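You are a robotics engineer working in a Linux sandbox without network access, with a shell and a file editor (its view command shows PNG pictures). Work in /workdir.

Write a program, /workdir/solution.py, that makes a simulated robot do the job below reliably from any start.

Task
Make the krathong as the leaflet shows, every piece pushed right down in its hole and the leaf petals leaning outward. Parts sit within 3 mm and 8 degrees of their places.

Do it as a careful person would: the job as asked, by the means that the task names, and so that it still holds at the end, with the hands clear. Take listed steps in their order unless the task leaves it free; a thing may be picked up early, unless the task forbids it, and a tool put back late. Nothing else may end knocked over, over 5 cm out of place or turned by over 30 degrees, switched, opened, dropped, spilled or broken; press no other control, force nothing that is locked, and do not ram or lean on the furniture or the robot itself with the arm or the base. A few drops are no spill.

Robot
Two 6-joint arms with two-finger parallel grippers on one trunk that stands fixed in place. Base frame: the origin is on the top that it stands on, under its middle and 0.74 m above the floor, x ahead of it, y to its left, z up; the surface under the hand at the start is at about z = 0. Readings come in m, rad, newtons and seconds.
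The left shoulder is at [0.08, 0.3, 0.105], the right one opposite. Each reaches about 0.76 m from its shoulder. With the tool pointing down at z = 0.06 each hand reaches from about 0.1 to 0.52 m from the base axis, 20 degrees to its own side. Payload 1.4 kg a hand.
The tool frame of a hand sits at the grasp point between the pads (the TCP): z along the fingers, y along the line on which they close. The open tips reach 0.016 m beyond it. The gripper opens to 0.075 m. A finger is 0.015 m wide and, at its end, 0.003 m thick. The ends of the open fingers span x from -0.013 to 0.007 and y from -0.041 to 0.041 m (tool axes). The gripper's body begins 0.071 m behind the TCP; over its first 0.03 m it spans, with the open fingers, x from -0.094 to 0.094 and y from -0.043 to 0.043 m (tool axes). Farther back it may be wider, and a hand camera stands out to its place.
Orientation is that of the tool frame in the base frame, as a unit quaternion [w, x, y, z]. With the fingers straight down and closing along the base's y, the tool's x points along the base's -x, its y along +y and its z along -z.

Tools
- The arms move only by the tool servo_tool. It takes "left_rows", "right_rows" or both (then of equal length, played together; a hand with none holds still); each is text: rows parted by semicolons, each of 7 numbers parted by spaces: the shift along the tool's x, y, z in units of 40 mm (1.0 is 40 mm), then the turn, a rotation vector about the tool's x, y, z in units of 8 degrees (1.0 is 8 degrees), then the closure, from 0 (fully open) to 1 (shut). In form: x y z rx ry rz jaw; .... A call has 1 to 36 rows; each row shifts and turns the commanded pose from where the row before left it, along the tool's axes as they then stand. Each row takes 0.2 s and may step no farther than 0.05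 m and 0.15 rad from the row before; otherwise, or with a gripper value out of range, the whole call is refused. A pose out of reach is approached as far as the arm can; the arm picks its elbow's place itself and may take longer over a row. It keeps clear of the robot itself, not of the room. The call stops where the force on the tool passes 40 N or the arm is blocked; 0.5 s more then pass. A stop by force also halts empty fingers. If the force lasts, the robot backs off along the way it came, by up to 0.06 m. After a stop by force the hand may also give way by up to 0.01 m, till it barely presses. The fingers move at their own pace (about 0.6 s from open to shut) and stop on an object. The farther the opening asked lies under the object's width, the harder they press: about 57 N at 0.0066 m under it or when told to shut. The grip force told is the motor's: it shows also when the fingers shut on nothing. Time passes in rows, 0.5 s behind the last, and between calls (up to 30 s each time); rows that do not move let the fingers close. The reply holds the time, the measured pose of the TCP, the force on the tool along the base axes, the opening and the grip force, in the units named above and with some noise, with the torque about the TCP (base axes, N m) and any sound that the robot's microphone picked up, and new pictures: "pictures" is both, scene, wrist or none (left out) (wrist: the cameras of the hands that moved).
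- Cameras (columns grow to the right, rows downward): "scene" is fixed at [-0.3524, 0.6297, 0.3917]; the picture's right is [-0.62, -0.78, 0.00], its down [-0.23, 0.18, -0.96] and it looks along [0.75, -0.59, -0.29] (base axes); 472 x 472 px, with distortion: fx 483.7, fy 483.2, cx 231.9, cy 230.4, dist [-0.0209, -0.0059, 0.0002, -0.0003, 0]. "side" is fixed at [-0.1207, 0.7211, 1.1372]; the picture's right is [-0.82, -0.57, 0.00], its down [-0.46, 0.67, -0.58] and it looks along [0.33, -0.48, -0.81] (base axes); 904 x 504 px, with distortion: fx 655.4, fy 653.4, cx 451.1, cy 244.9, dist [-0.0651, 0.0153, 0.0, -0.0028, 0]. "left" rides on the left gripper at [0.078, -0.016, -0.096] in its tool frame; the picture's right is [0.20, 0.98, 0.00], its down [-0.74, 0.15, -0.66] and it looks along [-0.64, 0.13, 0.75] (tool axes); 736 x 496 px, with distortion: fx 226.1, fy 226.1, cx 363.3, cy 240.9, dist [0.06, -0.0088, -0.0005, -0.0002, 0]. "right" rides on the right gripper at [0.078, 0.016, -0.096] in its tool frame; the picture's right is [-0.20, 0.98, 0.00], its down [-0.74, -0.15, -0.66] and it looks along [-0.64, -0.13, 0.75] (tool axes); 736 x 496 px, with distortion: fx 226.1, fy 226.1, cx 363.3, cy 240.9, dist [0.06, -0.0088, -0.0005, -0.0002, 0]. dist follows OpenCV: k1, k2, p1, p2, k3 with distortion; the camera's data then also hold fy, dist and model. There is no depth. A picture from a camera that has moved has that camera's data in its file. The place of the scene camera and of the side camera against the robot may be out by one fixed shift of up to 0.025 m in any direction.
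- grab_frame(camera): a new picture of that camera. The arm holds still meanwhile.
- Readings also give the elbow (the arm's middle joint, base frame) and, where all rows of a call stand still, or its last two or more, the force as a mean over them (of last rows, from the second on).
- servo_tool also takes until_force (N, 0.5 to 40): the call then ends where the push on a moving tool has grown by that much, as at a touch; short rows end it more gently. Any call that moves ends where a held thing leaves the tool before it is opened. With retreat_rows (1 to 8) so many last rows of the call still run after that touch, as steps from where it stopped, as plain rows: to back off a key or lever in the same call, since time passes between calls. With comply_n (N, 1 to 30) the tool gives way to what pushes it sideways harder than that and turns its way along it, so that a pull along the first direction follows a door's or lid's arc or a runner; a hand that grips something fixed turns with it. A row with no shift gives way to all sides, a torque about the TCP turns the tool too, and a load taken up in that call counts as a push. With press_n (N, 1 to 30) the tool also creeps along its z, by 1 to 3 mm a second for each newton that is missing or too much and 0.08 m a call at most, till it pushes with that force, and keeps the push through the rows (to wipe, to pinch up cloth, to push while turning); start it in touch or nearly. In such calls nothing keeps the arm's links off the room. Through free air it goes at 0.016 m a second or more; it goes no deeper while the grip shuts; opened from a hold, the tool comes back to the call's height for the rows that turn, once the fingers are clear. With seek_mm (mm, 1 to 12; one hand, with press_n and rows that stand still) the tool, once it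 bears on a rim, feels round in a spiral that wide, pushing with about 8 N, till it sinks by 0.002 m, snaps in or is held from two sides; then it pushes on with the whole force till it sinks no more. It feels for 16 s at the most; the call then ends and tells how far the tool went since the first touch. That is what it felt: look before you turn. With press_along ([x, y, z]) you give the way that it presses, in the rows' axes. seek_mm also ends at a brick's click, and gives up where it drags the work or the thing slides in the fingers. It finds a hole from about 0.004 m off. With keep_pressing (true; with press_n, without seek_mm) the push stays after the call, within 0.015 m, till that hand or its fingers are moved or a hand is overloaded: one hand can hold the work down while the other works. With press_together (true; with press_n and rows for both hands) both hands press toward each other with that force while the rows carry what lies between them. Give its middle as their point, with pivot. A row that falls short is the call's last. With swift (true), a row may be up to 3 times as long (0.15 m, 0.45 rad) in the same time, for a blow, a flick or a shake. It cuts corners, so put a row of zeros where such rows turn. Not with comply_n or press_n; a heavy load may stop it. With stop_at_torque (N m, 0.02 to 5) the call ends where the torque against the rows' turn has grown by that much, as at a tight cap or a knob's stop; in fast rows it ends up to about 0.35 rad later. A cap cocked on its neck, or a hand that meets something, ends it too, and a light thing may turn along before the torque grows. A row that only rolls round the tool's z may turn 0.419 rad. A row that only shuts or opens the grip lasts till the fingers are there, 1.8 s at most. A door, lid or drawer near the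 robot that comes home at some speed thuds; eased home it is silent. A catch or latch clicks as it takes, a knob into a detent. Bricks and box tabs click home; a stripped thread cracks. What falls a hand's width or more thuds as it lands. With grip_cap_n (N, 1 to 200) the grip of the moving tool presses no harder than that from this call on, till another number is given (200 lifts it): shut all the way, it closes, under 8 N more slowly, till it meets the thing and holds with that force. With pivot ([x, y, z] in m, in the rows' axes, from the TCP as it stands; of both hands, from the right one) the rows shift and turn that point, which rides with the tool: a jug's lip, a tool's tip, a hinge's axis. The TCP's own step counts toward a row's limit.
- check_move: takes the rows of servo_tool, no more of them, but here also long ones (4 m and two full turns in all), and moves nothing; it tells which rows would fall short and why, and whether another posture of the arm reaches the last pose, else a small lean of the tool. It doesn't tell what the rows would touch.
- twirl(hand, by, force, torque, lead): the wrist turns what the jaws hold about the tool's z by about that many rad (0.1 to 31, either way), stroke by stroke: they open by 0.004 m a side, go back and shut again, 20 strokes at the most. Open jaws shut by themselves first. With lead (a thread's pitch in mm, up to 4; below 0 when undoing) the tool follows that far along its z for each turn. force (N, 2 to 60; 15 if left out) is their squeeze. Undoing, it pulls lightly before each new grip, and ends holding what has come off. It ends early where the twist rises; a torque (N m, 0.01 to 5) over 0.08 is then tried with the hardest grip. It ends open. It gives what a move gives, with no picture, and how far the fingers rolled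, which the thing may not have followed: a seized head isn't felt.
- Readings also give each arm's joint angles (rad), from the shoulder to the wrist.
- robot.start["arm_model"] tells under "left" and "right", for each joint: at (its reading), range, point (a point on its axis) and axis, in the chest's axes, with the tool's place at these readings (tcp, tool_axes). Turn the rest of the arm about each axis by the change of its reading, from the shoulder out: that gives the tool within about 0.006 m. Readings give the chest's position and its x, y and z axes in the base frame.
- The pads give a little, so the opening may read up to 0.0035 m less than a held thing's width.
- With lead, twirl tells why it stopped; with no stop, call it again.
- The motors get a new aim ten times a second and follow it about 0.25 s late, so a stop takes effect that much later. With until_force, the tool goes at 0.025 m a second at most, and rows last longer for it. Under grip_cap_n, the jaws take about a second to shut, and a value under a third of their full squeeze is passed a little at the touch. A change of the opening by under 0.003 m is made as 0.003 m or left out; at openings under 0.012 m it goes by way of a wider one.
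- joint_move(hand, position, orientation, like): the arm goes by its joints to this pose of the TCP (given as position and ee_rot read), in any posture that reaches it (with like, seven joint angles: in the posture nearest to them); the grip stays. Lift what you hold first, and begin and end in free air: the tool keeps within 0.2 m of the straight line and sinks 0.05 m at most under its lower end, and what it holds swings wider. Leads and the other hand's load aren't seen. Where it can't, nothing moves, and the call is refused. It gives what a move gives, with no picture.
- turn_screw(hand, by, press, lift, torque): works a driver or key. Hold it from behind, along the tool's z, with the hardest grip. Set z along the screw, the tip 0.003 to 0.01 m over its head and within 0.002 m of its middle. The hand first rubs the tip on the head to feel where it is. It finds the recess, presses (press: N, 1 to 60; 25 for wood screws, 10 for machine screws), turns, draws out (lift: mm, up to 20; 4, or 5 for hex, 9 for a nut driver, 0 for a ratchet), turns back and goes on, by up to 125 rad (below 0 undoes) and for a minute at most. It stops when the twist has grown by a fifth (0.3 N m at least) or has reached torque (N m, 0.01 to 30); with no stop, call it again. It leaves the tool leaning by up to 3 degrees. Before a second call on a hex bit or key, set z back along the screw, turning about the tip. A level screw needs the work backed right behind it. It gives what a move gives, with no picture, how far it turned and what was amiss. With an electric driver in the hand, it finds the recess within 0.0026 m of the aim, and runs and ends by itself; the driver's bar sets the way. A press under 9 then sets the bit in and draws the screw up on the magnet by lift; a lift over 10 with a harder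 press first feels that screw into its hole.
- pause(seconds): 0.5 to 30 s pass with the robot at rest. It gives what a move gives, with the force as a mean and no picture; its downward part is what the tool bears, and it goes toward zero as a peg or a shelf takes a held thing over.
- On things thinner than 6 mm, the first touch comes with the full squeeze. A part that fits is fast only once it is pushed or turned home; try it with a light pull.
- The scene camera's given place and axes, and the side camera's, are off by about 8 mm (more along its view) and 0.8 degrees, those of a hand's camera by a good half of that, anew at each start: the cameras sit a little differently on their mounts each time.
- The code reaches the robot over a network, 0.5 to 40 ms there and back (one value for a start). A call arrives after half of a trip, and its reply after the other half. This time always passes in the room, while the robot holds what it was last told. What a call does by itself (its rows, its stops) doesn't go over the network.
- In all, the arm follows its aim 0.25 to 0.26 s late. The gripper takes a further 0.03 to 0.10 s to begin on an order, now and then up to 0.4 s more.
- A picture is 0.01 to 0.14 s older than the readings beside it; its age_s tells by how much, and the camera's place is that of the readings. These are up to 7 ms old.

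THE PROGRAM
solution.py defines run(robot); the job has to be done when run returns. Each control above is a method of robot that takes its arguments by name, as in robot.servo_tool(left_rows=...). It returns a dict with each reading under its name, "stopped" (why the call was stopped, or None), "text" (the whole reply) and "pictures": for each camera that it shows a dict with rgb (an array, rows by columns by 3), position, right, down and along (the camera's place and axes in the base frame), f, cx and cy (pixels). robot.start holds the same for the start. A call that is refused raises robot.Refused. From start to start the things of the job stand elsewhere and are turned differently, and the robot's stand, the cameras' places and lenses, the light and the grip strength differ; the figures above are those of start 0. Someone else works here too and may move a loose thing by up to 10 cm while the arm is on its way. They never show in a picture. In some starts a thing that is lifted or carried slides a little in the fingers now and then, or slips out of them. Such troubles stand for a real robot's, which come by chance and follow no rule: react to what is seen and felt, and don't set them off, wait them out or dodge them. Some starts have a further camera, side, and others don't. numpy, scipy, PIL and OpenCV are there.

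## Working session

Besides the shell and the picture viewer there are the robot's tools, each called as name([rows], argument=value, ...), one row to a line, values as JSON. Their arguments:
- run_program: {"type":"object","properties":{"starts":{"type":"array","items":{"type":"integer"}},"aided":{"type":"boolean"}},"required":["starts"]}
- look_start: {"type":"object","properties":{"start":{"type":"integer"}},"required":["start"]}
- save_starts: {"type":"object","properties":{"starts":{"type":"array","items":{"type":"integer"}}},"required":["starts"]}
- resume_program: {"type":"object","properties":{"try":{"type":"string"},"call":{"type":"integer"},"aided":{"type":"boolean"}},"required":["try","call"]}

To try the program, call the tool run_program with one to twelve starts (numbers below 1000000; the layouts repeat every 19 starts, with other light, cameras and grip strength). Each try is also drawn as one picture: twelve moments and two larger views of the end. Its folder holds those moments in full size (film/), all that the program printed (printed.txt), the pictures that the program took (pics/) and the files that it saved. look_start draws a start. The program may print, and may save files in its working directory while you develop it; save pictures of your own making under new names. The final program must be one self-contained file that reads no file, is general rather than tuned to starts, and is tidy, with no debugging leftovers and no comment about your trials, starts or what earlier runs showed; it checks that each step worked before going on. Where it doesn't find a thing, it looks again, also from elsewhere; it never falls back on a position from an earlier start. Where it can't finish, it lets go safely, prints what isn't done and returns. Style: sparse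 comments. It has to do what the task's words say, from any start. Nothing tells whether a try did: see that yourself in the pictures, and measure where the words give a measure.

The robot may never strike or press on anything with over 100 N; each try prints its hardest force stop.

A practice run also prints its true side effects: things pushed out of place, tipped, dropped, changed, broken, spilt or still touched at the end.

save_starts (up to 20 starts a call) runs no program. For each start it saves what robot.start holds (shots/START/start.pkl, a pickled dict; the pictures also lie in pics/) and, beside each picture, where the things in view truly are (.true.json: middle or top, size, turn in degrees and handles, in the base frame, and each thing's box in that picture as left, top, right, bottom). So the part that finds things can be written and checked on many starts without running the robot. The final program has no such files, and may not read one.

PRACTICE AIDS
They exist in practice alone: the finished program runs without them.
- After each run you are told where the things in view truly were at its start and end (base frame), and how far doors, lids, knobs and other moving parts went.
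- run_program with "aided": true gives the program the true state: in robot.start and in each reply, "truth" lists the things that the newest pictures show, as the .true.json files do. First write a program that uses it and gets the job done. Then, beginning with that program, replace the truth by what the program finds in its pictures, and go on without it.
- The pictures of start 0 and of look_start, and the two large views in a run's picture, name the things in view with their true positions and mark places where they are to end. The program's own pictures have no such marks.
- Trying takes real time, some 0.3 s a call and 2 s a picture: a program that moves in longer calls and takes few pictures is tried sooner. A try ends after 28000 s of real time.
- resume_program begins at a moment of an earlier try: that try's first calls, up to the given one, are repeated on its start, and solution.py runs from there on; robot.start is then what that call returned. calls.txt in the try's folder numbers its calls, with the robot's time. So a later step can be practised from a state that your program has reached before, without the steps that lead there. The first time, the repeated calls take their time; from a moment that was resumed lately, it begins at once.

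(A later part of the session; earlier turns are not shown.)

```bash
cd /workdir; cat prog/h_plan.py
```

```text
# ---------------------------------------------------------------- ways to hold a piece

class Grip:
    """The part of a piece that is taken by its sides: their ends in y and z and its width in mm, and the force."""

    def __init__(self, start, end, width, force):
        self.width, self.force = width * MM, force
        self.wide, self.slack = max(self.width + 8 * MM, 18 * MM), max(self.width + 4 * MM, 14 * MM)
        self.line = along(MM * np.array([0, *start]), MM * np.array([0, *end]), 1.5 * MM)


GRIPS = {'petal': Grip((0.2, 2), (2.8, 26), 46.5, 3), 'marigold': Grip((0, 12), (0, 18), 36, 2),
         'amaranth': Grip((0, 11), (0, 17), 25, 1), 'candle': Grip((0, 44), (0, 56), 12.8, 20),
         'incense': Grip((0, 66), (0, 80), 3.6, 20)}
PAD = np.array([-0.5 * MM, 0, FINGER[0, 0]])
HOVER, DEPTH, TIP = 40 * MM, 16.4 * MM, -16.4 * MM * EZ
# What it costs to upright a piece in the fingers, and to lay it down and take it again.
UPRIGHTING, DETOUR, HOPELESS = 1.5, 6.0, 7.0
# The farther a part of the hand is from its tips, the more room it wants.
MARGINS = np.minimum(0.06 * norm(hand_balls('left', 0)[:, :3] - PAD), 5 * MM)


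def beyond(excess):
    """A cost that rises steeply past a limit."""
    return 3 * np.maximum(excess, 0) / MM


def crowding(room, weight=1.0):
    near = np.exp(-(room - MARGINS).clip(-5 * MM) / (2.5 * MM)).sum(-1)
    return weight * np.log1p(0.1 * near) + beyond(-(room - 0.3 * MARGINS).min(-1) - 0.7 * MM)


def strain(q, least=0.03):
    """The cost of joints near their limits, and of a stretched arm, which holds its aim badly."""
    stretch = np.exp((Q_LOW[2] - np.nan_to_num(q[..., 2]).clip(Q_LOW[2])) / 0.3)
    return 0.5 * np.exp(-(slack(q) - least).clip(0) / 0.08) + 60 * (least - slack(q)).clip(0) + 1.2 * stretch


def ball_gaps(balls, T, thing):
    P = apply(T, balls[..., :3])
    return thing.distance(P.reshape(-1, 3)).reshape(P.shape[:2]) - balls[..., 3]


def in_pads(P):
    """How far points in the tool's frame lie inside the pads' outline."""
    x, z = P[..., 0], P[..., 2]
    back = np.interp(-z, -FINGER[:, 0], FINGER[:, 1])
    return np.min([FINGER[0, 0] - z, FINGER_FRONT - x, 0.8 * (x - back), z + 0.03], 0)


def grasp_cost(kind, G, width):
    """What speaks against tool poses G in the piece's frame, closing along its x from this opening."""
    grip, shape, back = GRIPS[kind], piece_shape(kind), inv(G)
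    hold = np.min([np.sort(in_pads(apply(back, grip.line + s * grip.width / 2 * EX)))[:, -3:].mean(1) for s in (-1, 1)], 0)
    free = ball_gaps(hand_balls('left', width), G, shape).min(1)
    wider = shape.rows[np.abs(shape.rows[:, 0, 0]) > grip.width / 2 + MM, 0]
    foul = in_pads(apply(back, wider)).max(1, initial=-1.0)
    aside, askew = apply(back, grip.line.mean(0))[:, 1], 1 - G[:, 0, 1] ** 2
    return (1.2 * np.exp(-hold.clip(0) / (2.5 * MM)) + beyond(MM - hold) + 2 * np.exp(-free.clip(0) / (1.5 * MM))
            + beyond(MM - free) + 2 * np.exp(foul.clip(None, 0) / (1.5 * MM)) + beyond(foul + MM)
            + 9 * askew + (aside / (6 * MM)) ** 2)


@functools.lru_cache(None)
def grasps(kind):
    """Square grasps from all sides, each at the best place on the part, and their costs."""
    grip = GRIPS[kind]
    depth, face, lean = map(np.ravel, np.meshgrid(MM * np.array([2.5, 5, 9]), (1, -1), DEG * np.arange(-180, 180, 7.5)))
    R = turn(EX, lean) @ frame(-EZ, face[:, None] * EY)
    G = pose(R, grip.line[:, None] - (R @ (PAD - depth[:, None] * EZ)[..., None])[..., 0])
    cost = np.array([grasp_cost(kind, each, grip.wide) for each in G])
    cost += (norm(grip.line - grip.line.mean(0))[:, None] / 0.025) ** 2
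    G, cost = G[cost.argmin(0), np.arange(len(R))], cost.min(0)
    return G[cost < 3], cost[cost < 3]


def spins(kind):
    """Turns about a piece's axis that leave it the same."""
    return pose(turn(EZ, DEG * np.arange(0, 1 if kind == 'petal' else 180, 15)))


# How the pieces lie on a bare table: either face up.
RESTS = {kind: turn(EX, DEG * np.array(tilts)) for kind, tilts in (
    ('petal', (107, -78)), ('marigold', (57, -57)), ('amaranth', (69, -69)), ('candle', (90, -90)), ('incense', (90, -90)))}


def from_above(R, G):
    """Which grasps can be made on a piece that lies like this."""
    return G[:, :3, 2] @ R[2] < -0.66


def squared(kind, G):
    """Tool poses in the frame of a round piece, with that frame turned so that they close along its x."""
    return G if kind == 'petal' else pose(turn(EZ, -heading(G[..., :3, 1]))) @ G


def aligned(kind, T):
    """A piece's pose in the tool's frame once the fingers have shut: in their middle and, but for a flower, square."""
    middle, x = GRIPS[kind].line.mean(0), T[:3, 0] * np.sign(T[1, 0])
    R = T[:3, :3] if kind in FLOWERS else turn(unit(np.cross(x, EY)), np.arccos(min(x[1], 1))) @ T[:3, :3]
    return pose(R, apply(T, middle) * [1, 0, 1] - R @ middle)


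def lean(T):
    """The angle, about the line between the fingers, by which a held piece's axis points past the wrist."""
    return np.arctan2(T[..., 0, 2], -T[..., 2, 2])


def swung(kind, T, angle):
    """A held piece's pose once it has swung, about where it is pinched, to a lean that is less by this angle."""
    line = apply(T, GRIPS[kind].line)
    depth = in_pads(line)
    pinch = pose(p=line[depth > min(depth.max() - MM, 0)].mean(0))
    return pinch @ pose(turn(EY, angle)) @ inv(pinch) @ T


def walls(rack):
    """Frames on the upper edges of a rack's bars, their y pointing off the bar."""
    frames = []
    for solid in rack.shape.solids[1:]:
        half = solid.points.max(0) - solid.centre
        for s in (-1, 1):
            spots = along(solid.centre + half * [s, -0.92, 1], solid.centre + half * [s, 0.92, 1], 18 * MM)
            frames += [*pose(frame(EZ, -s * EY), spots), pose(frame(EZ, s * EX), solid.centre + half * [0, s, 1])]
    return rack.T @ np.array(frames)


def at_wall(wall, T, tilt, side):
    """The tool's pose at which the tip of a piece, held at T, touches a wall while the piece leans off it."""
    tip = pose(frame(T[..., :3, 2] * [1, 0, 1], side * EY), apply(T, TIP))
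    return wall @ pose(turn(EX, -tilt), MM * np.array([0, 1.5, -7])) @ inv(tip)


@functools.lru_cache(None)
def piece_balls(kind):
    balls = []
    for solid in piece_shape(kind).solids:
        P = lattice(solid.points.min(0), solid.points.max(0), MM)
        inside = -solid.distance(P)
        while (inside > 0).any():
            k = inside.argmax()
            balls.append([*P[k], inside[k] + MM])
            inside[norm(P - P[k]) < inside[k] + 6 * MM] = 0
    return np.array(balls)


def load_of(kind, T):
    balls = piece_balls(kind)
    return np.c_[apply(T, balls[:, :3]), balls[:, 3]]


class Planner(Scout):
    """Chooses grasps, holes, and places to lay a piece down for a better grasp."""

    def __init__(self, robot):
        super().__init__(robot)
        self.failed = []

    def load(self, arm):
        return load_of(arm.held.kind, arm.held.node.T) if arm.held else None

    def free_holes(self, kind):
        return [k for k, (name, _) in enumerate(HOLES) if name == kind and k not in self.seated]

    def hole(self, k):
        return self.base.T @ HOLES[k][1]

    def in_hole(self, piece):
        tip = apply(piece.T, -14 * MM * EZ)[None]
        return piece.T[2, 2] > 0.9 and any(holder.distance(tip)[0] < -2 * MM for holder in self.holders())

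    def rate(self, arm, T, width, things, rise=None, limit=HOPELESS):
        """What it costs to stand at these tool poses, to come and go along the fingers, and to rise so far."""
        shape, T = T.shape[:-2], T.reshape(-1, 4, 4)
        stands = [(T, 0.03, 1), (backed(T, 0.012), -0.02, 0.3), (backed(T, HOVER), -0.14, 0.3)]
        stands += [] if rise is None else [(shifted(T, rise), 0.01, 0.3)]
        cost, postures, width = np.zeros(len(T)), [], np.broadcast_to(width, len(T))
        for poses, least, weight in stands:
            postures.append(arm.joints(poses))
            cost += strain(postures[-1], least) * (0.4 + 0.6 * weight)
        for q, (_, _, weight) in zip(postures, stands):
            k = cost < limit
            if k.any():
                cost[k] += crowding(self.room(arm, q[k].clip(Q_LOW, Q_HIGH), width[k], things, each=True), weight)
        for old in self.failed:
            far, wide = gap(T, old)
            cost += 1.5 * np.exp(-far / 0.03 - wide / 0.4)
        return np.where(cost < limit, cost, np.inf).reshape(shape)

    def rate_setting(self, arm, kind, G, k, limit=3.5):
        """The cost of setting a piece in a hole, for each of these grasps and each turn about its axis."""
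        balls = load_of(kind, self.hole(k))
        cost = self.rate(arm, self.hole(k) @ spins(kind) @ G[:, None], GRIPS[kind].slack,
                         self.obstacles(self.seated.get(k)), (DEPTH + 12 * MM) * EZ, limit)
        covered = gaps(balls[:, :3], balls[:, 3], self.loose).min() < -MM
        blind = unit(apply(G, arm.mount()[:3, 3]) - TIP)[:, 2] > 0.75
        return cost + (2 * (1 + G[:, 2, 2]) + 0.4 * blind + DETOUR * covered)[:, None]

    def outlook(self, kind):
        """For each arm and square grasp, the cost of setting; and how much each free hole is needed for other pieces."""
        (G, cost), holes = grasps(kind), self.free_holes(kind)
        leans, faces = lean(inv(G)), G[:, 0, 1] > 0
        uprighting = np.where((faces[:, None] == faces) & (np.abs(leans[:, None]) < 100 * DEG)
                              & (np.abs(leans - leans[:, None] / 2) < np.abs(leans[:, None]) / 2 + 10 * DEG),
                              UPRIGHTING + (leans[:, None] / (80 * DEG)) ** 4, np.inf)
        tables = {}
        for arm in self.arms:
            direct = np.transpose([self.rate_setting(arm, kind, G, k).min(1) + 0.5 * cost for k in holes])
            tables[arm] = np.minimum(direct, (uprighting[..., None] + direct).min(1))
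        demand = np.zeros(len(holes))
        for piece in self.loose:
            if piece.kind == kind == 'petal':
                usable = from_above(piece.T[:3, :3], G)
                reaches = np.any([tables[arm][usable & (slack(arm.joints(piece.T @ G)) > 0.05)].min(0, initial=9) < DETOUR
                                  for arm in self.arms], 0)
                demand += reaches / max(reaches.sum(), 1)
        return SimpleNamespace(holes=holes, demand=2 * demand,
                               costs={arm: (table + 2 * demand).min(1) for arm, table in tables.items()})

    def onward(self, kind, arm, outlook):
        """What is still to pay once the arm has a piece, for each square grasp."""
        awkward = np.min([grasps(kind)[0][:, :3, 2] @ R[2] for R in RESTS[kind]], 0) + 0.75
        return np.minimum(outlook.costs[arm], outlook.demand.min() + DETOUR + 6 * awkward.clip(0))

    def plan_pick(self, piece, arm, outlook, rounds, near=None):
        """The best way for this arm to take the piece: square grasps first, then small changes to them."""
        kind, others = piece.kind, self.obstacles(piece)
        grip, square, onward = GRIPS[kind], grasps(kind)[0], self.onward(kind, arm, outlook)
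        rise = (DEPTH + 3 * MM) * piece.T[:3, 2] if self.in_hole(piece) else None
        weights = np.array([1, 1, 1, 20])

        def judge(T, width):
            cost = self.rate(arm, T, width, others, rise, 90)
            k = np.flatnonzero(np.isfinite(cost))
            G = squared(kind, inv(piece.T) @ T[k])
            cost[k] += grasp_cost(kind, G, width[k]) if len(k) else 0
            total = cost.copy()
            total[k] += onward[cdist((G * weights).reshape(-1, 16), (square * weights).reshape(-1, 16)).argmin(1)]
            return cost, total

        if near:
            T, width = (piece.T @ near.G)[None], np.array([near.width])
        else:
            skews = turn(EZ, DEG * np.array([0, -18, 18] * (kind == 'petal') or [0]))
            turns = spins(kind) @ pose(p=grip.line.mean(0)) @ pose(skews) @ pose(p=-grip.line.mean(0))
            T = (piece.T @ turns[:, None] @ square).reshape(-1, 4, 4)
            T = T[T[:, 2, 2] < -0.3]
            width = np.full(len(T), grip.wide)
        cost, total = judge(T, width)
        for scale in np.geomspace(0.6 if near else 1.5, 0.25, rounds):
            best = np.argsort(total)[:24]
            k = np.repeat(best[np.isfinite(total[best])], 16)
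            if not len(k):
                break
            moves = scale * RNG.normal(size=(len(k), 6)) * np.repeat([1.5 * MM, 7 * DEG], 3) * (RNG.random((len(k), 6)) < 0.6)
            moves[::16] = 0
            T = T[k] @ pose(p=PAD) @ twist(moves) @ pose(p=-PAD)
            width = (width[k] + moves[:, 1] * RNG.normal(0, 2, len(k))).clip(grip.slack, grip.wide + 8 * MM)
            cost, total = judge(T, width)
            keep = total.reshape(-1, 16).argmin(1) + np.arange(0, len(k), 16)
            T, width, cost, total = T[keep], width[keep], cost[keep], total[keep]
        k = total.argmin()
        lifted = load_of(kind, shifted(piece.T, 8 * MM * EZ))
        covered = gaps(lifted[:, :3], lifted[:, 3], [other for other in self.loose if other is not piece]).min() < -MM
        ease = 0.7 * (kind == 'petal' and rise is not None)
        return SimpleNamespace(piece=piece, arm=arm, G=inv(piece.T) @ T[k], width=width[k], outlook=outlook, risk=cost[k],
                               onward=np.nan_to_num(total[k]) - cost[k], cost=total[k] + ease + 3 * covered + 3 * (not piece.sure))

    def choose(self, pieces, outlook):
        """The cheapest way to take one of these pieces; None if there is no safe one."""
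        rough = [self.plan_pick(piece, arm, outlook, 0) for piece in pieces for arm in self.arms]
        best = None
        for plan in sorted((plan for plan in rough if np.isfinite(plan.cost)), key=lambda plan: plan.cost):
            if best and (plan.cost - 0.9 * plan.risk > best.cost or best.risk < 2.2):
                continue
            plan = self.plan_pick(plan.piece, plan.arm, outlook, 4 if plan.risk < 2 else 12)
            if plan.risk < HOPELESS and (not best or plan.cost < best.cost):
                best = plan
        return best

    def plan_setting(self, arm, outlook, T):
        """For each of these poses of the held piece in the fingers, the cost of the best hole, that hole, and the turn."""
        kind = arm.held.kind
        cost = np.stack([self.rate_setting(arm, kind, inv(T), k, 5.5) + demand
                         for k, demand in zip(outlook.holes, outlook.demand)], 1)
        best = [np.unravel_index(each.argmin(), each.shape) for each in cost]
        return [SimpleNamespace(cost=each[n, m], hole=outlook.holes[n], spin=spins(kind)[m]) for each, (n, m) in zip(cost, best)]

    def plan_upright(self, arm, outlook):
        """Where and how far to swing the held piece in the fingers, by pushing its tip against a rack's bar."""
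        kind, T, things = arm.held.kind, arm.held.node.T, self.obstacles()
        side, width, balls = np.sign(lean(T)), GRIPS[kind].slack, piece_balls(kind)
        swings = lean(T) - side * DEG * np.arange(-8, 50, 8)
        swings, tilts = swings[swings * side > 10 * DEG], DEG * np.arange(20, 65, 7)
        if not len(swings):
            return None
        ends = swung(kind, T, swings)
        places = np.vstack([walls(rack) for rack in self.racks])

        def judge(tool, T):
            cost = self.rate(arm, tool, width, things, 25 * MM * EZ)
            k = np.isfinite(cost)
            centres = apply((tool @ T)[k], balls[:, :3])
            cost[k] += beyond(3 * MM - gaps(centres, balls[:, 3], self.loose).min(1))
            return cost

        first = judge(at_wall(places[:, None], T, tilts, side), T) + (tilts / (55 * DEG)) ** 4
        last = judge(at_wall(places[:, None], ends, 0, side), ends)
        setting = np.array([plan.cost for plan in self.plan_setting(arm, outlook, ends)])
        last += 0.6 * setting + 0.4 * ndimage.maximum_filter1d(setting, 3).clip(None, setting + 4)
        cost = 0.5 * first[:, :, None] + last[:, None] + 0.5 * np.abs(tilts[:, None] - np.abs(swings))
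        n, m, k = np.unravel_index(cost.argmin(), cost.shape)
        return SimpleNamespace(cost=cost[n, m, k], wall=places[n], tilt=tilts[m], swing=swings[k]) if cost.min() < 12 else None

    def plan_rest(self, arm, outlook):
        """A tool pose at which to lay the held piece on a free part of the table, where it is best taken again."""
        kind, count, things = arm.held.kind, 12000, self.obstacles()
        shape, G = piece_shape(kind), grasps(kind)[0]
        spots = RNG.uniform((0.13, -0.5, 0.01), (0.52, 0.5, 0.01), (count, 3))
        free = np.min([thing.distance(spots) for thing in things], 0) - shape.hull.radius
        spots, free = spots[free > 0], free[free > 0]
        rests = turn(EZ, RNG.uniform(-np.pi, np.pi, len(spots))) @ RESTS[kind][RNG.integers(2, size=len(spots))]
        errors = RNG.normal(0, 1, (len(spots), 3)) * RNG.random((len(spots), 1)) * DEG * np.array([22, 0, 14])

        def lying(R):
            heights = -(R[:, 2] @ shape.points.T).min(1, keepdims=True)
            return pose(R, (spots - R @ shape.hull.centre) * [1, 1, 0] + heights * EZ)

        T = shifted(lying(rests @ rot(errors)), MM * EZ) @ inv(arm.held.node.T)
        cost = (norm(errors) / (18 * DEG)) ** 2 + 3 * np.exp(-free / 0.02) + strain(arm.joints(T)) + 9 * (T[:, 2, 2] > -0.55)
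        places, best = lying(rests), (np.inf, None)
        for k in np.argsort(cost + RNG.random(len(cost)))[:80]:
            total = cost[k] + self.rate(arm, T[k], GRIPS[kind].wide, things)
            if total < best[0]:
                usable = from_above(rests[k], G)
                again = [self.rate(each, places[k] @ G[usable], GRIPS[kind].wide, things)
                         + np.minimum(outlook.costs[each][usable], DETOUR) for each in self.arms]
                best = min(best, (total + min(np.min(again), 2 * DETOUR), T[k]), key=lambda option: option[0])
        return best[1]
```

```bash
cd /workdir; cat prog/i_work.py prog/j_job.py
```

```text
# ---------------------------------------------------------------- taking and setting pieces

JAW_STIFFNESS = 5.3 / MM
STEADY = 0.4 * MM, 0.08 * DEG
CREEP, SLIP = (0.1 * MM, 0.3 * DEG), ((3 * MM, MM, 3 * MM), (5 * DEG, 10 * DEG, 5 * DEG))
# How a held piece may have moved: along its axis in mm, and about the line between the fingers in degrees.
SLIPS = [(0, 0), (4, 0), (-5, 0), (0, 12), (0, -12), (8, 0), (4, 20), (4, -20), (-10, 0), (0, 30), (0, -30), (0, 50), (0, -50)]


def off_place(kind, T):
    """How far, and by what angle, a piece is from its place, given its pose in the hole's frame."""
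    return norm(T[:3, 3]), norm(rotvec(T)) if kind == 'petal' else np.arccos(min(T[2, 2], 1))


def in_place(kind, T):
    far, wide = off_place(kind, T)
    return far < 2.2 * MM and wide < 7.5 * DEG


def tip_doubt(piece):
    """By how much, and in which level direction, the place of a fitted piece's tip is least sure."""
    J = piece.T[:2, :3] @ np.hstack([np.eye(3), np.cross(np.eye(3), TIP).T])
    variances, ways = np.linalg.eigh(J @ piece.node.cover @ J.T)
    return np.sqrt(variances[1]), np.r_[ways[:, 1], 0]


class Worker(Planner):
    """Handles one piece at a time, and checks each step in the pictures."""

    def __init__(self, robot):
        super().__init__(robot)
        self.moved = None

    def fix(self, arms, pieces, landmarks, reaches=(6, 3, 2, 1.5)):
        """Takes pictures, and fits the hands' poses and these pieces to them."""
        views = [self.look(arm) for arm in arms]
        for view in views:
            if view.arm.held:
                view.arm.held.node.parent = view.node
        for landmark in landmarks:
            landmark.node.reset(landmark.node.T, STEADY if isinstance(landmark, Holder) else (0.5 * MM, DEG))
        others = self.things() + [arm.held for arm in arms if arm.held]
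        matches = fit(views, [*landmarks, *pieces], others, reaches)
        for holder in landmarks[:1]:
            share, count = agreement(matches, holder, ['dark', 'light'])
            if count > 40 and share < 0.2:
                self.moved = holder
                raise Setback('the base or a rack has been moved')
        for view in views:
            view.arm.drift = view.node.T @ inv(view.arm.tool()) @ view.arm.drift
        for piece in pieces:
            piece.quality = quality(matches, piece) - max(0.4 - tint_share(views, piece), 0) * (piece.kind != 'incense')
        return SimpleNamespace(views=views, matches=matches, others=others)

    def holders_near(self, spot):
        ranked = sorted((holder.distance(spot[None])[0], k) for k, holder in enumerate(self.holders()))
        return [self.holders()[k] for far, k in ranked if far < 0.12]

    def on_base(self):
        return [self.base, *self.seated.values()]

    def withdraw(self, arm, far=HOVER):
        """Moves the hand out of a tight place by the clearest straight way."""
        T = arm.tool()
        mix = np.linspace(0, 1, 5)[:, None]
        ways = mix * EZ - (1 - mix) * T[:3, 2]
        ways = unit(np.vstack([ways, np.repeat(ways, 8, 0) + RNG.normal(0, 0.3, (40, 3))]))
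        q = arm.joints(shifted(T, far * np.array([0.1, 0.25, 0.5, 1])[:, None, None] * ways).reshape(-1, 4, 4))
        other = self.other(arm)
        things = self.obstacles() + [Thing(gripper(other.width), other.tool())]
        things += [Thing(other.held.shape, other.tool() @ other.held.node.T)] if other.held else []
        room = self.room(arm, np.nan_to_num(q).clip(Q_LOW, Q_HIGH), arm.width, things, self.load(arm), True)
        cost = np.log1p(np.exp(-room.clip(-5 * MM) / (2 * MM)).sum(1)) + 10 * (-slack(q)).clip(0) + 9 * (slack(q) < -0.14)
        cost = cost.reshape(4, -1).sum(0) + 0.5 * (np.arange(len(ways)) > 4)
        self.slide(arm, shifted(T, far * ways[np.argmin(cost)]), 5 * MM)

    def refit(self, arm, piece):
        """Looks at a loose piece from where the hand is."""
        piece.node.loosen(((2 * MM, 2 * MM, 0.4 * MM), (1.5 * DEG, 1.5 * DEG, 4 * DEG)))
        T = piece.T
        self.fix([arm], [piece], self.holders_near(T[:3, 3]))
        if piece.quality < SURE[piece.kind] - 0.17:
            piece.node.reset(T)
            piece.quality = 0
            raise Setback('the %s is not where it was' % piece.kind)

    def hold(self, arm, kind, T):
        """Notes a piece as held about like this."""
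        arm.held = Piece(kind, T, ((2 * MM, 0.7 * MM, 2 * MM), (4 * DEG, 8 * DEG, 4 * DEG)))
        arm.held.shape = piece_shape(kind, 1.0 if kind in STICKS else round(np.clip(arm.width / GRIPS[kind].width, 0.7, 1), 2))
        arm.held.node.cover = np.linalg.inv(arm.held.node.info)

    def close(self, arm, piece):
        """Shuts the fingers on a piece; tells whether they have it."""
        kind, grip = piece.kind, GRIPS[piece.kind]
        T = aligned(kind, inv(squared(kind, inv(piece.T) @ arm.tool())))
        for _ in range(3):
            self.grip(arm, 0, grip_cap_n=grip.force)
            arm.read(self.robot.pause(seconds=0.5))
            squeeze = arm.squeeze
            if kind not in STICKS:
                # An order this near to the jaws' own aim leaves them as they are, so they don't bite again.
                self.grip(arm, arm.width - arm.squeeze / JAW_STIFFNESS + 1.4 * MM)
            if arm.width < 0.55 * grip.width:
                return False
            if min(squeeze, arm.squeeze) > 0.7 or arm.width < 0.88 * grip.width:
                break
        self.hold(arm, kind, T)
        return True

    def release(self, arm):
        """Opens the fingers; the piece is noted where they had it."""
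        piece = Piece(arm.held.kind, arm.tool() @ arm.held.node.T, (2 * MM, 4 * DEG))
        piece.quality, arm.held = 0, None
        self.loose.append(piece)
        self.grip(arm, GRIPS[piece.kind].slack, grip_cap_n=200)
        return piece

    def check_hold(self, arm, arms, landmarks=(), touched=False):
        """Finds how the piece sits in the fingers; it may have slid, or swung about the line between them."""
        piece = arm.held
        piece.node.loosen(CREEP)
        before = piece.node.T
        seen = self.fix(arms, [piece], landmarks)
        found = [(evidence(seen.matches, piece) + 3, piece.node.T, piece.node.cover, piece.quality)]
        for slide, angle in SLIPS:
            if max(found, key=lambda each: each[0])[3] > SURE[piece.kind] + 0.08 and not (touched and len(found) < 3):
                break
            piece.node.reset(swung(piece.kind, before, angle * DEG) @ pose(p=slide * MM * EZ), SLIP)
            matches = fit(seen.views, [piece], seen.others, (8, 5, 3, 2, 1.5), [view.node for view in seen.views])
            found.append((evidence(matches, piece) - abs(angle) / 15, piece.node.T, piece.node.cover,
                          quality(matches, piece)))
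        _, piece.node.T, piece.node.cover, piece.quality = max(found, key=lambda each: each[0])
        pinched = in_pads(apply(piece.node.T, GRIPS[piece.kind].line)).max() > -2 * MM
        blind = piece.quality < SURE[piece.kind] - 0.17
        if arm.width < 0.55 * GRIPS[piece.kind].width or arm.squeeze < 0.6 and (blind or not pinched):
            self.release(arm)
            raise Setback('the %s has left the fingers' % piece.kind)
        return seen

    def pick(self, plan):
        arm, piece, kind = plan.arm, plan.piece, plan.piece.kind
        arm.asked = plan.width
        self.travel(arm, arm.joints(backed(piece.T @ plan.G, HOVER)), make_way=True)
        self.refit(arm, piece)
        plan = self.plan_pick(piece, arm, plan.outlook, 4, plan)
        if plan.risk > HOPELESS + 1:
            raise Setback('no room for the fingers')
        arm.asked, T = plan.width, piece.T @ plan.G
        centre = apply(piece.T, GRIPS[kind].line.mean(0))
        self.settle(arm, backed(T, 14 * MM), MM, PAD)
        self.refit(arm, piece)
        T = shifted(T, apply(piece.T, GRIPS[kind].line.mean(0)) - centre)
        self.failed.append(T)
        tips = apply(T, PAD + np.outer([-0.5, 0.5], EY) * (plan.width + 3 * MM))
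        low = clearance(tips - MM * EZ, self.holders()).min() < 1.5 * MM
        self.settle(arm, backed(T, 4 * MM), MM, PAD, 0.7)
        self.slide(arm, shifted(T, -MM * low * EZ), 3 * MM, 0.6)
        standing = self.in_hole(piece)
        if not self.close(arm, piece):
            self.grip(arm, plan.width, grip_cap_n=200)
            piece.quality = 0
            raise Setback('the fingers missed the %s' % kind)
        self.loose.remove(piece)
        if standing:
            self.slide(arm, shifted(T, (DEPTH + 5 * MM) * piece.T[:3, 2]), 3 * MM)
        self.withdraw(arm, 15 * MM if standing else 30 * MM)
        self.check_hold(arm, [arm])
        self.failed.pop()

    def upright(self, arm, plan):
        """Swings the piece in the light grip, by pushing its tip against the side of a rack's bar."""
        kind, wall = arm.held.kind, plan.wall
        side = np.sign(lean(arm.held.node.T))
        goal = lean(arm.held.node.T) - plan.swing

        def stand(part, off=0.0, up=0.0):
            T = swung(kind, arm.held.node.T, part * (lean(arm.held.node.T) - goal))
            return shifted(at_wall(wall, T, (1 - part) * plan.tilt, side), off * wall[:3, 1] + up * EZ)

        self.travel(arm, arm.joints(stand(0, 8 * MM, 25 * MM)), make_way=True)
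        self.check_hold(arm, [arm], self.holders_near(wall[:3, 3]))
        self.settle(arm, stand(0, 5 * MM), MM, apply(arm.held.node.T, TIP))
        path = arm.joints(shifted(stand(np.linspace(0, 1, int(abs(plan.swing) / (4 * DEG)) + 4)), arm.lead))
        if slack(path).min() < -0.1:
            raise Setback('out of reach')
        self.play(arm, path.clip(Q_LOW, Q_HIGH))
        self.slide(arm, stand(1), shake=0.5)
        away = stand(1, 5 * MM, 25 * MM)
        self.hold(arm, kind, swung(kind, arm.held.node.T, lean(arm.held.node.T) - goal))
        self.slide(arm, away, 4 * MM)
        self.check_hold(arm, [arm], touched=True)

    def lay_down(self, arm, outlook):
        T = self.plan_rest(arm, outlook)
        if T is None:
            raise Setback('no place to lay the %s down' % arm.held.kind)
        self.travel(arm, arm.joints(backed(T, HOVER)), make_way=True)
        self.settle(arm, shifted(T, 4 * MM * EZ), 1.5 * MM)
        self.slide(arm, T, 2 * MM)
        self.grip(arm, GRIPS[self.release(arm).kind].wide)
        self.withdraw(arm)

    def watch(self, arm, T, hole, unsure):
        """Takes the other hand's camera to where it sees the hole and the piece over it, across the unsure direction."""
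        helper, piece = self.other(arm), arm.held
        stands = arm.joints(np.array([T, shifted(T, 30 * MM * EZ), backed(T, HOVER)])).clip(Q_LOW, Q_HIGH)
        points = apply(hole, np.vstack([MOUTHS[piece.kind][::2], along(3 * MM * EZ, 35 * MM * EZ, 4 * MM)]))
        helper.asked = OPEN
        q = self.viewpoints(helper, hole[:3, 3] + 0.02 * EZ, (0.13, 0.26), (12, 65), 900,
                            [self.as_obstacle(arm, each, GRIPS[piece.kind].wide) for each in stands])
        if not len(q):
            return
        eyes = (helper.tool(q) @ helper.mount())[:, :3, 3]
        seen = self.in_sight(helper, q, points, 40)
        hiding = [*arm.blockers(), *self.seated.values()]
        hiding += [Thing(piece.shape.solids[-1], arm.tool() @ piece.node.T)] * (piece.kind in FLOWERS)
        for eye, row in zip(eyes, seen):
            for thing in hiding:
                row &= ~thing.crossed(eye, points, MM)
        rays = hole[:3, 3] - eyes
        worth = (seen.mean(1) + 0.05) * (0.15 + np.abs(np.cross(unit(rays), unsure)[:, 2])) / norm(rays)
        for k in np.argsort(-worth)[:4]:
            path = self.route(helper, q[k], self.obstacles() + [self.as_obstacle(arm)])
            if path is not None:
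                helper.drift, helper.lead = np.eye(4), np.zeros(3)
                self.play(helper, [*path, q[k], q[k]])
                return

    def locate(self, arm, T, hole):
        """Looks from new sides till the place of the held piece's tip is sure."""
        for _ in range(3):
            self.watch(arm, T, hole, tip_doubt(arm.held)[1])
            self.check_hold(arm, self.arms, self.on_base())
            if tip_doubt(arm.held)[0] < 0.25 * MM and arm.held.quality > 0.5:
                break

    def set_in(self, arm, k, spin):
        """Feels the held piece's tip into a hole, takes it right down and lets go."""
        piece, kind = arm.held, arm.held.kind

        def goal(height):
            return shifted(self.hole(k) @ spin @ inv(piece.node.T), np.multiply.outer(height, EZ))

        def tip():
            return apply(inv(self.hole(k)) @ piece.T, TIP)

        def lowest():
            heights = MM * np.array([-2, 0, 3, 6])
            room = np.isfinite(self.rate(arm, goal(heights), GRIPS[kind].slack, self.obstacles(), DEPTH * EZ, HOPELESS + 2))
            if not room.any():
                raise Setback('the %s has turned in the fingers' % kind)
            return heights[room.argmax()]

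        self.travel(arm, arm.joints(goal(DEPTH + 12 * MM)), make_way=True)
        self.check_hold(arm, [arm], self.on_base())
        for attempt in range(8):
            if attempt % 2 == 0:
                self.locate(arm, goal(0), self.hole(k))
            for _ in range(3):
                low = lowest()
                self.settle(arm, goal(DEPTH + 5 * MM), 0.5 * MM, apply(piece.node.T, TIP))
                read = apply(arm.tool() @ piece.node.T, TIP)
                self.check_hold(arm, self.arms, self.on_base())
                if norm(apply(piece.T, TIP) - read) < 1.5 * MM:
                    break
            aside = RNG.normal(0, 0.15 * MM * min(attempt, 4), 3) * [1, 1, 0]
            self.slide(arm, shifted(goal(DEPTH + MM * np.array([4, -5])), aside), 0.5 * MM, 0.5)
            self.check_hold(arm, self.arms, self.on_base(), True)
            if tip()[2] < -2.5 * MM and norm(tip()[:2]) < 2.5 * MM:
                break
            self.slide(arm, shifted(arm.tool(), 10 * MM * EZ), 3 * MM)
            self.check_hold(arm, self.arms, self.on_base(), True)
        else:
            raise Setback('the %s did not go in' % kind)
        self.slide(arm, goal(low), 0.9 * MM, 0.4)
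        self.check_hold(arm, self.arms, self.on_base(), True)
        piece = self.release(arm)
        self.withdraw(arm)
        piece.node.reset(self.hole(k) @ spin, (3 * MM, 4 * DEG))
        self.fix(self.arms, [piece], self.on_base())

    def carry_on(self, arm):
        """Sets the held piece, uprighting it first where that helps; else lays it down for a better grasp."""
        outlook = self.outlook(arm.held.kind)
        for attempt in range(4):
            plan = self.plan_setting(arm, outlook, arm.held.node.T[None])[0]
            swing = attempt < 3 and plan.cost > outlook.demand.min() + 2.5 and self.plan_upright(arm, outlook)
            if not swing or swing.cost + UPRIGHTING > plan.cost:
                break
            self.upright(arm, swing)
        if np.isfinite(plan.cost):
            self.set_in(arm, plan.hole, plan.spin)
        else:
            self.lay_down(arm, outlook)


# ---------------------------------------------------------------- the job

class Job(Worker):
    """Works through the leaflet, and looks again whenever the map is in doubt."""

    def count_seated(self):
        for piece in list(self.loose):
            for k in self.free_holes(piece.kind):
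                if piece.quality > SURE[piece.kind] - 0.1 and in_place(piece.kind, inv(self.hole(k)) @ piece.T):
                    self.loose.remove(piece)
                    piece.node, piece.quality = Node(inv(self.base.T) @ piece.T, parent=self.base.node), 1.0
                    self.seated[k] = piece
        self.base.shape = base_shape(tuple(sorted(self.seated)))

    def look_again(self, count):
        """Maps the table anew."""
        for arm in self.arms:
            self.travel(arm, PARK)
        views = [view for arm in self.arms for view in self.sweep(arm, count)]
        if self.moved is self.base:
            view = self.survey(self.left, apply(self.base.T, ring(0.1)), 1, (0.28, 0.34))[0]
            T = locate_base(view, self.base.T, 0.22)
            if T is None:
                raise Setback('the base was not found')
            yaw = heading(self.base.T[:, 0]) + wrap(heading(T[:, 0]) - heading(self.base.T[:, 0]), 2 * np.pi / 3)
            self.base.node.reset(pose(turn(EZ, yaw), [*T[:2, 3], BASE_TOP]))
        elif self.moved:
            backdrop = self.backdrop
            if not self.find_racks(views):
                raise Setback('the racks were not found')
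            self.backdrop = backdrop
        self.moved = None
        self.search(views)

    def clear_doubts(self, kind):
        if self.moved:
            self.look_again(7)
        for piece in [piece for piece in self.loose if not piece.sure and piece.kind == kind]:
            for radius in (0.06, 0.13):
                if self.missing(kind):
                    self.look_closer(piece.centre, radius)
        if self.missing(kind) and not any(piece.kind == kind and piece.sure for piece in self.loose):
            self.look_again(7)
        self.count_seated()

    def work_on(self, kind):
        for arm in self.arms:
            if arm.held:
                return self.carry_on(arm)
        self.clear_doubts(kind)
        if self.free_holes(kind):
            plan = self.choose([piece for piece in self.loose if piece.kind == kind], self.outlook(kind))
            if not plan:
                raise Setback('no %s can be taken' % kind)
            self.pick(plan)

    def back_off(self):
        for arm in self.arms:
            if self.room(arm, arm.q[None], arm.width, self.obstacles(), self.load(arm))[0] < 6 * MM:
                with contextlib.suppress(Setback):
                    self.withdraw(arm, 30 * MM)

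    def make(self):
        self.look_around()
        self.set_all()

    def set_all(self):
        for kind in COUNTS:
            setbacks = 0
            for _ in range(8 * COUNTS[kind] + 10):
                if not self.free_holes(kind) or setbacks > 8:
                    break
                done = len(self.seated)
                try:
                    self.work_on(kind)
                except Setback as why:
                    self.note_setback(why)
                    setbacks += 1
                    self.back_off()
                self.count_seated()
                setbacks *= len(self.seated) == done
        for arm in self.arms:
            self.travel(arm, PARK)

    def note_setback(self, why):
        print(why)
```

```bash
cd /workdir; cat prog/f_find.py prog/g_scout.py
```

```text
# ---------------------------------------------------------------- finding the pieces

MAIN_TINT = {'petal': 'green', 'marigold': 'orange', 'amaranth': 'purple', 'candle': 'yellow', 'incense': 'red'}
FLOWERS, STICKS = ('marigold', 'amaranth'), ('candle', 'incense')
SURE = {'petal': 0.62, 'marigold': 0.55, 'amaranth': 0.55, 'candle': 0.55, 'incense': 0.42}


class Piece(Thing):
    def __init__(self, kind, T, spread=(6 * MM, 12 * DEG)):
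        super().__init__(piece_shape(kind), T, spread)
        self.kind, self.quality, self.upright = kind, 1.0, False

    @property
    def centre(self):
        return apply(self.T, self.shape.hull.centre)

    @property
    def sure(self):
        return bool(self.quality > SURE[self.kind])

    def overlaps(self, other):
        inner = apply(self.T, probes(self.kind)[0])
        return isinstance(other, Piece) and (norm(self.centre - other.centre) < 9 * MM
                                             or (other.distance(inner) < 0).mean() > 0.4)


def votes(views, P, tints, partly=0.0):
    """The share of the pictures in which each point shows each tint; another piece's tint counts partly."""
    table = np.array([[1.0 if name == tint else partly * (name in MAIN_TINT.values()) for tint in tints] for name in TINTS])
    total, count = np.zeros((len(P), len(tints))), np.full((len(P), 1), 0.4)
    for view in views:
        seen = view.tint_at(P)
        weight = ((seen != TINTS.index('hidden')) * np.minimum(0.3 / norm(P - view.eye()), 1) ** 3)[:, None]
        total += weight * table[seen]
        count += weight
    return total / count


def best_views(views, point, count, things=()):
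    """The nearest pictures that show the point."""
    around = point + 0.015 * np.eye(4, 3)
    ranked = sorted((norm(view.eye() - point), k) for k, view in enumerate(views) if view.sees(around, things).sum() > 2)
    return [views[k] for n, (far, k) in enumerate(ranked[:count]) if n < 3 or far < 1.7 * ranked[0][0]]


@functools.lru_cache(None)
def probes(kind):
    """Points just inside a piece's parts, with their tints and weights."""
    points, tints, weights = [], [], []
    for solid in piece_shape(kind).solids:
        if solid.colour in TINTS:
            inner = solid.points.mean(0) + (solid.points - solid.points.mean(0)) * (0.8 if solid.radius > 6 * MM else 0.3)
            if kind in STICKS:
                inner = along(solid.points[:, 2].min().clip(0) * EZ, solid.points[:, 2].max() * EZ, 2 * MM)
            chosen = [inner.mean(0)]
            for _ in range(int(solid.radius / (3 * MM))):
                chosen.append(inner[cdist(inner, chosen).min(1).argmax()])
            points += chosen
            tints += [solid.colour] * len(chosen)
            weights += [len(chosen) ** -0.6] * len(chosen)
    return np.array(points), tints, np.array(weights) / sum(weights)


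def clearance(P, things):
    """How far points are from the table and the things."""
    return gaps(P, 0.0, things)


def ground_under(spot, things):
    column = spot * [1, 1, 0] + np.arange(100, -1, -1)[:, None] * 0.5 * MM * EZ
    return column[np.argmax(clearance(column, things) <= 0)]


def likely_poses(views, kind, spot, known, count=5):
    """Poses round the spot at which the piece rests on something, and its parts show their tints in the pictures."""
    points, tints, weights = probes(kind)
    names, main = sorted(set(tints)), points[np.array(tints) == MAIN_TINT[kind]].mean(0)
    corners = piece_shape(kind).points[::1 if kind == 'petal' else 3]
    step, cells = 2.2 * MM, int((min(norm(corners - main).max(), 0.06) + 0.018) / (2.2 * MM))
    grid = spot + step * np.moveaxis(np.mgrid[-cells:cells + 1, -cells:cells + 1, -cells:cells + 1], 0, -1)
    free, field = clearance(grid, known), np.zeros(grid.shape[:3] + (len(names),), np.float32)
    field[free > -2 * MM] = votes(views, grid[free > -2 * MM], names, 0.5)
    field = ndimage.gaussian_filter(field, (0.6, 0.6, 0.6, 0))
    which = [names.index(tint) for tint in tints]

    def cell(T, P):
        return tuple(np.moveaxis(np.rint((apply(T, P) - spot) / step).astype(int).clip(-cells, cells) + cells, -1, 0))

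    def merit(T):
        lowest = free[cell(T, corners)].min(-1)
        return field[(*cell(T, points), which)] @ weights - 25 * (np.abs(lowest) - 2.5 * MM).clip(0, 0.01)

    n = 24000 if kind == 'petal' else 6000
    R = (turn(EZ, RNG.uniform(-np.pi, np.pi, n)) @ turn(EX, RNG.normal(np.pi / 2, 0.6, n))
         @ turn(EZ, np.pi * RNG.integers(2, size=n) + RNG.normal(0, 0.6, n)))
    T = pose(R, RNG.normal(spot, 8 * MM, (n, 3)) - R @ main)
    if kind == 'petal':
        bud, odds = points[tints.index('white')], field[..., names.index('white')].ravel().astype(float) ** 8 + 1e-12
        T[::2, :3, 3] = grid.reshape(-1, 3)[RNG.choice(len(odds), n // 2, p=odds / odds.sum())] - R[::2] @ bud
    T = T[norm(apply(T, main) - spot) < 0.03]
    for keep, scale in ((400, 1), (300, 0.7), (200, 0.5), (150, 0.4), (100, 0.3), (100, 0.2), (100, 0.15)):
        T = T[np.argsort(-merit(T))[:keep]]
        moves = RNG.normal(size=(len(T), 16, 6)) * np.repeat([3 * MM, 12 * DEG], 3) * scale
        moves[:, 0] = 0
        pivots = pose(p=points[RNG.integers(len(points), size=(len(T), 16))])
        T = T[:, None] @ pivots @ twist(moves) @ inv(pivots)
        T = T[np.arange(len(T)), merit(T).argmax(1)]
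    chosen = []
    for each in T[np.argsort(-merit(T))]:
        if merit(each) > 0.35 and all(differ(kind, each, other) for other in chosen):
            chosen.append(each)
    return chosen[:count]


def differ(kind, A, B):
    far, wide = gap(A, B)
    return far > 8 * MM or (wide if kind == 'petal' else norm(A[:3, 2] - B[:3, 2])) > 0.45


def turned_over(T):
    """The pose of a petal that has the same outline but shows its other face."""
    return T @ pose(turn(unit([0, 0.24, 1]), np.pi))


def quality(matches, piece):
    """How well a piece's parts and marks lie on the edges: each colour counts by the root of its length."""
    parts = np.array([agreement(matches, piece, [colour]) for colour in np.unique(piece.shape.colours)])
    return parts[:, 0] @ np.sqrt(parts[:, 1]) / (np.sqrt(parts[:, 1]).sum() + 1)


def evidence(matches, piece):
    """What speaks for a piece's pose; parts that it puts out of sight add nothing."""
    parts = np.array([agreement(matches, piece, [colour]) for colour in np.unique(piece.shape.colours)])
    return (parts[:, 0] - 0.3) @ parts[:, 1]


def fitted(views, kind, T, others, upright=False):
    """A piece moved from T onto the pictures' edges. Its quality is less where it lacks its tint, floats or sinks."""
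    piece = Piece(kind, T, ((4 * MM, 4 * MM, 0.5 * MM), (DEG, DEG, 4 * DEG)) if upright else (6 * MM, 12 * DEG))
    piece.quality = quality(fit(views, [piece], others, (5, 3, 2, 1.5), [view.node for view in views]), piece)
    piece.upright = upright
    if kind != 'incense':
        piece.quality -= max(0.4 - tint_share(views, piece), 0)
    if not upright:
        resting = piece.shape.solids[-1] if kind in FLOWERS else piece.shape
        sunk, floating = (clearance(apply(piece.T, part.points), others).min() for part in (piece.shape, resting))
        piece.quality -= 0.05 + 30 * (max(-sunk - 3 * MM, 0) + max(floating - 3 * MM, 0))
    return piece


def tint_share(views, piece):
    points, tints, _ = probes(piece.kind)
    tint = MAIN_TINT[piece.kind]
    return votes(views, apply(piece.T, points[np.array(tints) == tint]), [tint]).mean()


def piece_in(views, kind, hole, known):
    """The piece that stands in a hole, if there seems to be one."""
    views = best_views(views, hole[:3, 3] + 0.025 * EZ, 9, known)
    poses = [hole, hole @ pose(turn(EZ, np.pi))][:1 + (kind == 'petal')]
    tries = [fitted(views, kind, T, known, True) for T in poses
             if len(views) > 1 and (kind == 'incense' or tint_share(views, Piece(kind, T)) > 0.4)]
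    return max(tries, key=lambda piece: piece.quality, default=None)


def piece_at(views, kind, spot, known):
    """The piece that best explains what the pictures show at the spot."""
    views, tries = best_views(views, spot + 5 * MM * EZ, 9, [thing for thing in known if isinstance(thing, Holder)]), []
    if len(views) < 2:
        return None
    if kind in FLOWERS:
        ground = ground_under(spot, [thing for thing in known if isinstance(thing, Holder)])
        for R in (np.eye(3), turn(EX, np.pi)):
            tries.append(fitted(views, kind, pose(R, ground - (piece_shape(kind).points @ R[2]).min() * EZ), known, True))
            if tries[-1].quality > SURE[kind] + 0.15:
                return tries[-1]
    for T in likely_poses(views, kind, spot, known):
        tries.append(fitted(views, kind, T, known))
        if kind == 'petal':
            tries.append(fitted(views, kind, turned_over(tries[-1].T), known))
        if max(piece.quality for piece in tries) > SURE[kind] + 0.1:
            break
    return max(tries, key=lambda piece: piece.quality, default=None)


def find_pieces(views, kind, count, P, known):
    """Up to so many pieces of a kind that lie among the points and are not known yet; the clearest are taken first."""
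    found, tree = [], cKDTree(P)

    def claim():
        for view in views:
            view.claim([thing for thing in known + found if isinstance(thing, Piece)])

    def take(piece, least):
        if piece and piece.quality > least and not any(piece.overlaps(other) for other in known + found):
            found.append(piece)
            claim()

    claim()
    for rack in known:
        for name, T in rack.holes if isinstance(rack, Holder) else ():
            if name == kind and len(found) < count and tree.query((rack.T @ T)[:3, 3])[0] < 0.01:
                take(piece_in(views, kind, rack.T @ T, known + found), SURE[kind])
    if len(found) < count:
        P = P[votes(views, P, [MAIN_TINT[kind]])[:, 0] > 0.25]
        around = cKDTree(P).query_ball_point(P, 13 * MM)
    for least in (SURE[kind], 0.3):
        untried = np.ones(len(P), bool)
        for _ in range(2 * (count - len(found)) + 2):
            if len(found) == count:
                break
            share = votes(views, P, [MAIN_TINT[kind]])[:, 0] * untried
            if not (share > 0.3).any():
                break
            spot = P[np.argmax([(share[near] ** 4).sum() for near in around] * (share > 0.3))]
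            piece = piece_at(views, kind, spot, known + found)
            take(piece, least)
            untried &= norm(P - spot) > 20 * MM
    return found


# ---------------------------------------------------------------- the map of the table

COUNTS = Counter(kind for kind, _ in HOLES)
HOLDER_PLAY = (2 * MM, 2 * MM, 0.3 * MM), (0.05 * DEG, 0.05 * DEG, 0.5 * DEG)


def post(y):
    return block((-0.5, y, 0), (0.9, 0.95, 1))


def lattice(low, high, step):
    return np.stack(np.meshgrid(*map(np.arange, low, high, np.broadcast_to(step, 3)), indexing='ij'), -1).reshape(-1, 3)


class Scout(Rig):
    """Looks the table over, and keeps a map of what is on it."""

    def __init__(self, robot):
        super().__init__(robot)
        self.base, self.racks, self.loose, self.seated = None, [], [], {}
        self.views, self.sightings = [], []
        # Where things may be before the cameras have shown them.
        self.backdrop = [post(0.47), block((0.47, -0.8, 0), (0.9, 0.7, 0.33))]
        self.unseen = [block((0.12, -0.8, 0), (0.7, 0.7, 0.15))]

    def holders(self):
        return [self.base] * bool(self.base) + self.racks

    def things(self, but=None):
        return [thing for thing in self.holders() + list(self.seated.values()) + self.loose if thing is not but]

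    def obstacles(self, but=None):
        return STAND + self.backdrop + self.unseen + self.things(but)

    def rise(self):
        for arm in self.arms:
            self.play(arm, arm.q - np.outer(np.linspace(0.05, 0.45, 6), np.eye(6)[1]))
        for arm in self.arms:
            self.travel(arm, PARK)

    def recalibrate(self):
        calibrate(self.arms, self.sightings)
        for view in self.views:
            view.renew()

    def balance(self, view, T):
        """Sets the camera's gains so that the base's top has its known colour."""
        P = apply(T, np.vstack([ring(r * MM, n=30) for r in range(12, 72, 5)]))
        view.arm.gains *= np.float32(BASE_COLOUR / np.median(view.colour(view.pixel(P[view.sees(P)])), 0))

    def study_base(self, arm, count=6):
        """Looks at the base from postures as unlike as can be, and learns the arm's errors from that."""
        postures = []
        for attempt in range(count + 8):
            guess = self.base.T if self.base else pose(p=(0.3, -0.02, BASE_TOP))
            q = self.viewpoints(arm, guess[:3, 3], (0.22, 0.32) if postures else (0.3, 0.35),
                                (45 if postures else 62, 90))
            rim = apply(guess, ring(0.09 if postures else 0.17))
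            worth = self.in_sight(arm, q, rim).mean(1) ** 3
            if postures:
                worth *= cdist(q, postures, w=[2, 2, 2, 1, 1, 0.4]).min(1)
            try:
                self.travel(arm, q[np.argmax(worth)])
            except Setback:
                continue
            view = self.look(arm)
            self.views.append(view)
            T = locate_base(view, guess, 0.15 if postures else 0.27)
            if T is None:
                continue
            base = self.base or Holder(base_shape(), HOLES, pose(turn(EZ, heading(T[:, 0])), [*T[:2, 3], BASE_TOP]))
            seen = sighting(view, base, T)
            if seen:
                if not postures:
                    self.balance(view, T)
                self.base = base
                postures.append(arm.q)
                self.sightings.append(seen)
                self.recalibrate()
            if len(postures) == count:
                return
        raise Setback('the base was not found')

    def survey(self, arm, points, count, distance, earlier=(), hiding=()):
        """Pictures that, with the earlier ones, show the points from several sides."""
        def sharpness(rays):
            return np.minimum(distance[0] * 1.2 / norm(rays), 1) ** 1.5

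        views = []
        for _ in range(count + 3):
            q = self.viewpoints(arm, points, distance, (35, 90)) if len(views) < count else []
            if not len(q):
                break
            eyes = (arm.tool(q) @ arm.mount())[:, :3, 3]
            rays = points - eyes[:, None]
            worth = self.in_sight(arm, q, points) * sharpness(rays)
            for thing in hiding:
                worth *= [~thing.crossed(eye, points) for eye in eyes]
            for view in [*earlier, *views]:
                old = points - view.eye()
                alike = np.exp(-(norm(unit(rays) - unit(old)) / 0.4) ** 2)
                worth *= 1 - view.sees(points) * sharpness(old) * (0.4 + 0.55 * alike)
            try:
                self.travel(arm, q[np.argmax(worth.sum(1))])
            except Setback:
                continue
            views.append(self.look(arm))
        return views

    def field(self, step, heights=(0.02, 0.021)):
        """Points over the table where pieces may be."""
        P = lattice((0.08, -0.72, heights[0]), (0.58, 0.66, heights[1]), step)
        for thing in self.backdrop[:3] if self.racks else ():
            P = P[thing.distance(P * [1, 1, 0] + 5 * MM * EZ) > 0]
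        return P[np.min([norm(P - foot(hand)) for hand in SIDE], 0) < 0.57]

    def sweep(self, arm, count, earlier=()):
        P = self.field(0.04)
        P = P[(P[:, 1] * SIDE[arm.hand] > -0.04) & (np.abs(norm(P - foot(arm.hand)) - 0.32) < 0.23)]
        views = self.survey(arm, P, count, (0.24, 0.34), earlier)
        self.travel(arm, PARK)
        return views

    def find_racks(self, views):
        racks = [locate_rack([view for view in views if view.arm is arm], arm.hand) for arm in self.arms]
        if None in racks:
            return False
        self.racks = racks
        edge = apply(racks[0].T, racks[0].shape.points)[:, 1].max()
        basket = block((BOARD[0] + 8 * MM, -0.25, 0), (0.45, BOARD[1], 0.15), racks[1].T)
        far = min(rack.T[0, 3] for rack in racks) + BOARD[0]
        self.backdrop = [post(edge + 0.12), basket, locate_leaflet(views) or block((far, -0.3, 0), (0.9, 0.4, 0.33))]
        return True

    def align(self, views, reaches=(5, 3, 2, 1.5)):
        """Fits the pictures' poses and the holders' to each other."""
        for holder in self.holders():
            holder.node.reset(holder.T, HOLDER_PLAY)
        return fit(views, self.holders(), self.things(), reaches)

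    def missing(self, kind):
        known = list(self.seated.values()) + [arm.held for arm in self.arms if arm.held] + self.loose
        return COUNTS[kind] - sum(piece.kind == kind and piece.sure for piece in known)

    def update(self, views, P):
        """Fits the map's pieces among the points to the pictures, and looks there for those that are missing."""
        tree = cKDTree(P)
        for piece in sorted(self.loose, key=lambda piece: -piece.quality):
            showing = best_views(views, piece.centre, 9, self.holders())
            if len(showing) > 1 and tree.query(piece.centre)[0] < 0.015:
                self.loose.remove(piece)
                piece = fitted(showing, piece.kind, piece.T, self.things(), piece.upright)
                self.loose += [piece] * piece.sure
        for kind in COUNTS:
            if self.missing(kind):
                self.loose += find_pieces(views, kind, self.missing(kind), P, self.things())
                doubtful = sorted((piece for piece in self.loose if piece.kind == kind and not piece.sure),
                                  key=lambda piece: -piece.quality)
                self.loose = [piece for piece in self.loose if piece not in doubtful[self.missing(kind):]]

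    def look_closer(self, spot, radius=0.06, count=4):
        """Takes new pictures of a place from near by, and maps it anew."""
        points = spot + ring(0.5 * radius, 0.01, 6)
        views = []
        for arm in sorted(self.arms, key=lambda arm: norm(foot(arm.hand) - spot)):
            if len(views) < 3:
                views += self.survey(arm, points, count, (0.1 + radius, 0.18 + radius), views, self.holders())
        if len(views) > 1:
            self.align(views)
            P = self.field((4 * MM, 4 * MM, 6 * MM), (4 * MM, 0.08))
            self.update(views, P[norm((P - spot)[:, :2]) < radius])

    def search(self, views):
        self.align(views, (8, 4, 2, 1.5))
        self.update(views, self.field((5 * MM, 5 * MM, 6 * MM), (4 * MM, 0.07)))
        self.unseen = []
        for piece in list(self.loose):
            if piece in self.loose and not piece.sure:
                self.look_closer(piece.centre)

    def look_around(self):
        self.rise()
        for arm in self.arms:
            self.study_base(arm)
            self.views += self.sweep(arm, 5)
        for _ in range(3):
            found = self.find_racks(self.views)
            for arm in self.arms:
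                self.views += self.sweep(arm, 4, self.views)
            if found:
                break
        else:
            raise Setback('the racks were not found')
        for _ in range(2):
            seen = (sighting(view, holder, holder.T) for view in self.views for holder in self.holders())
            self.sightings = [each for each in seen if each]
            self.recalibrate()
        self.find_racks(self.views)
        self.search(self.views)
```

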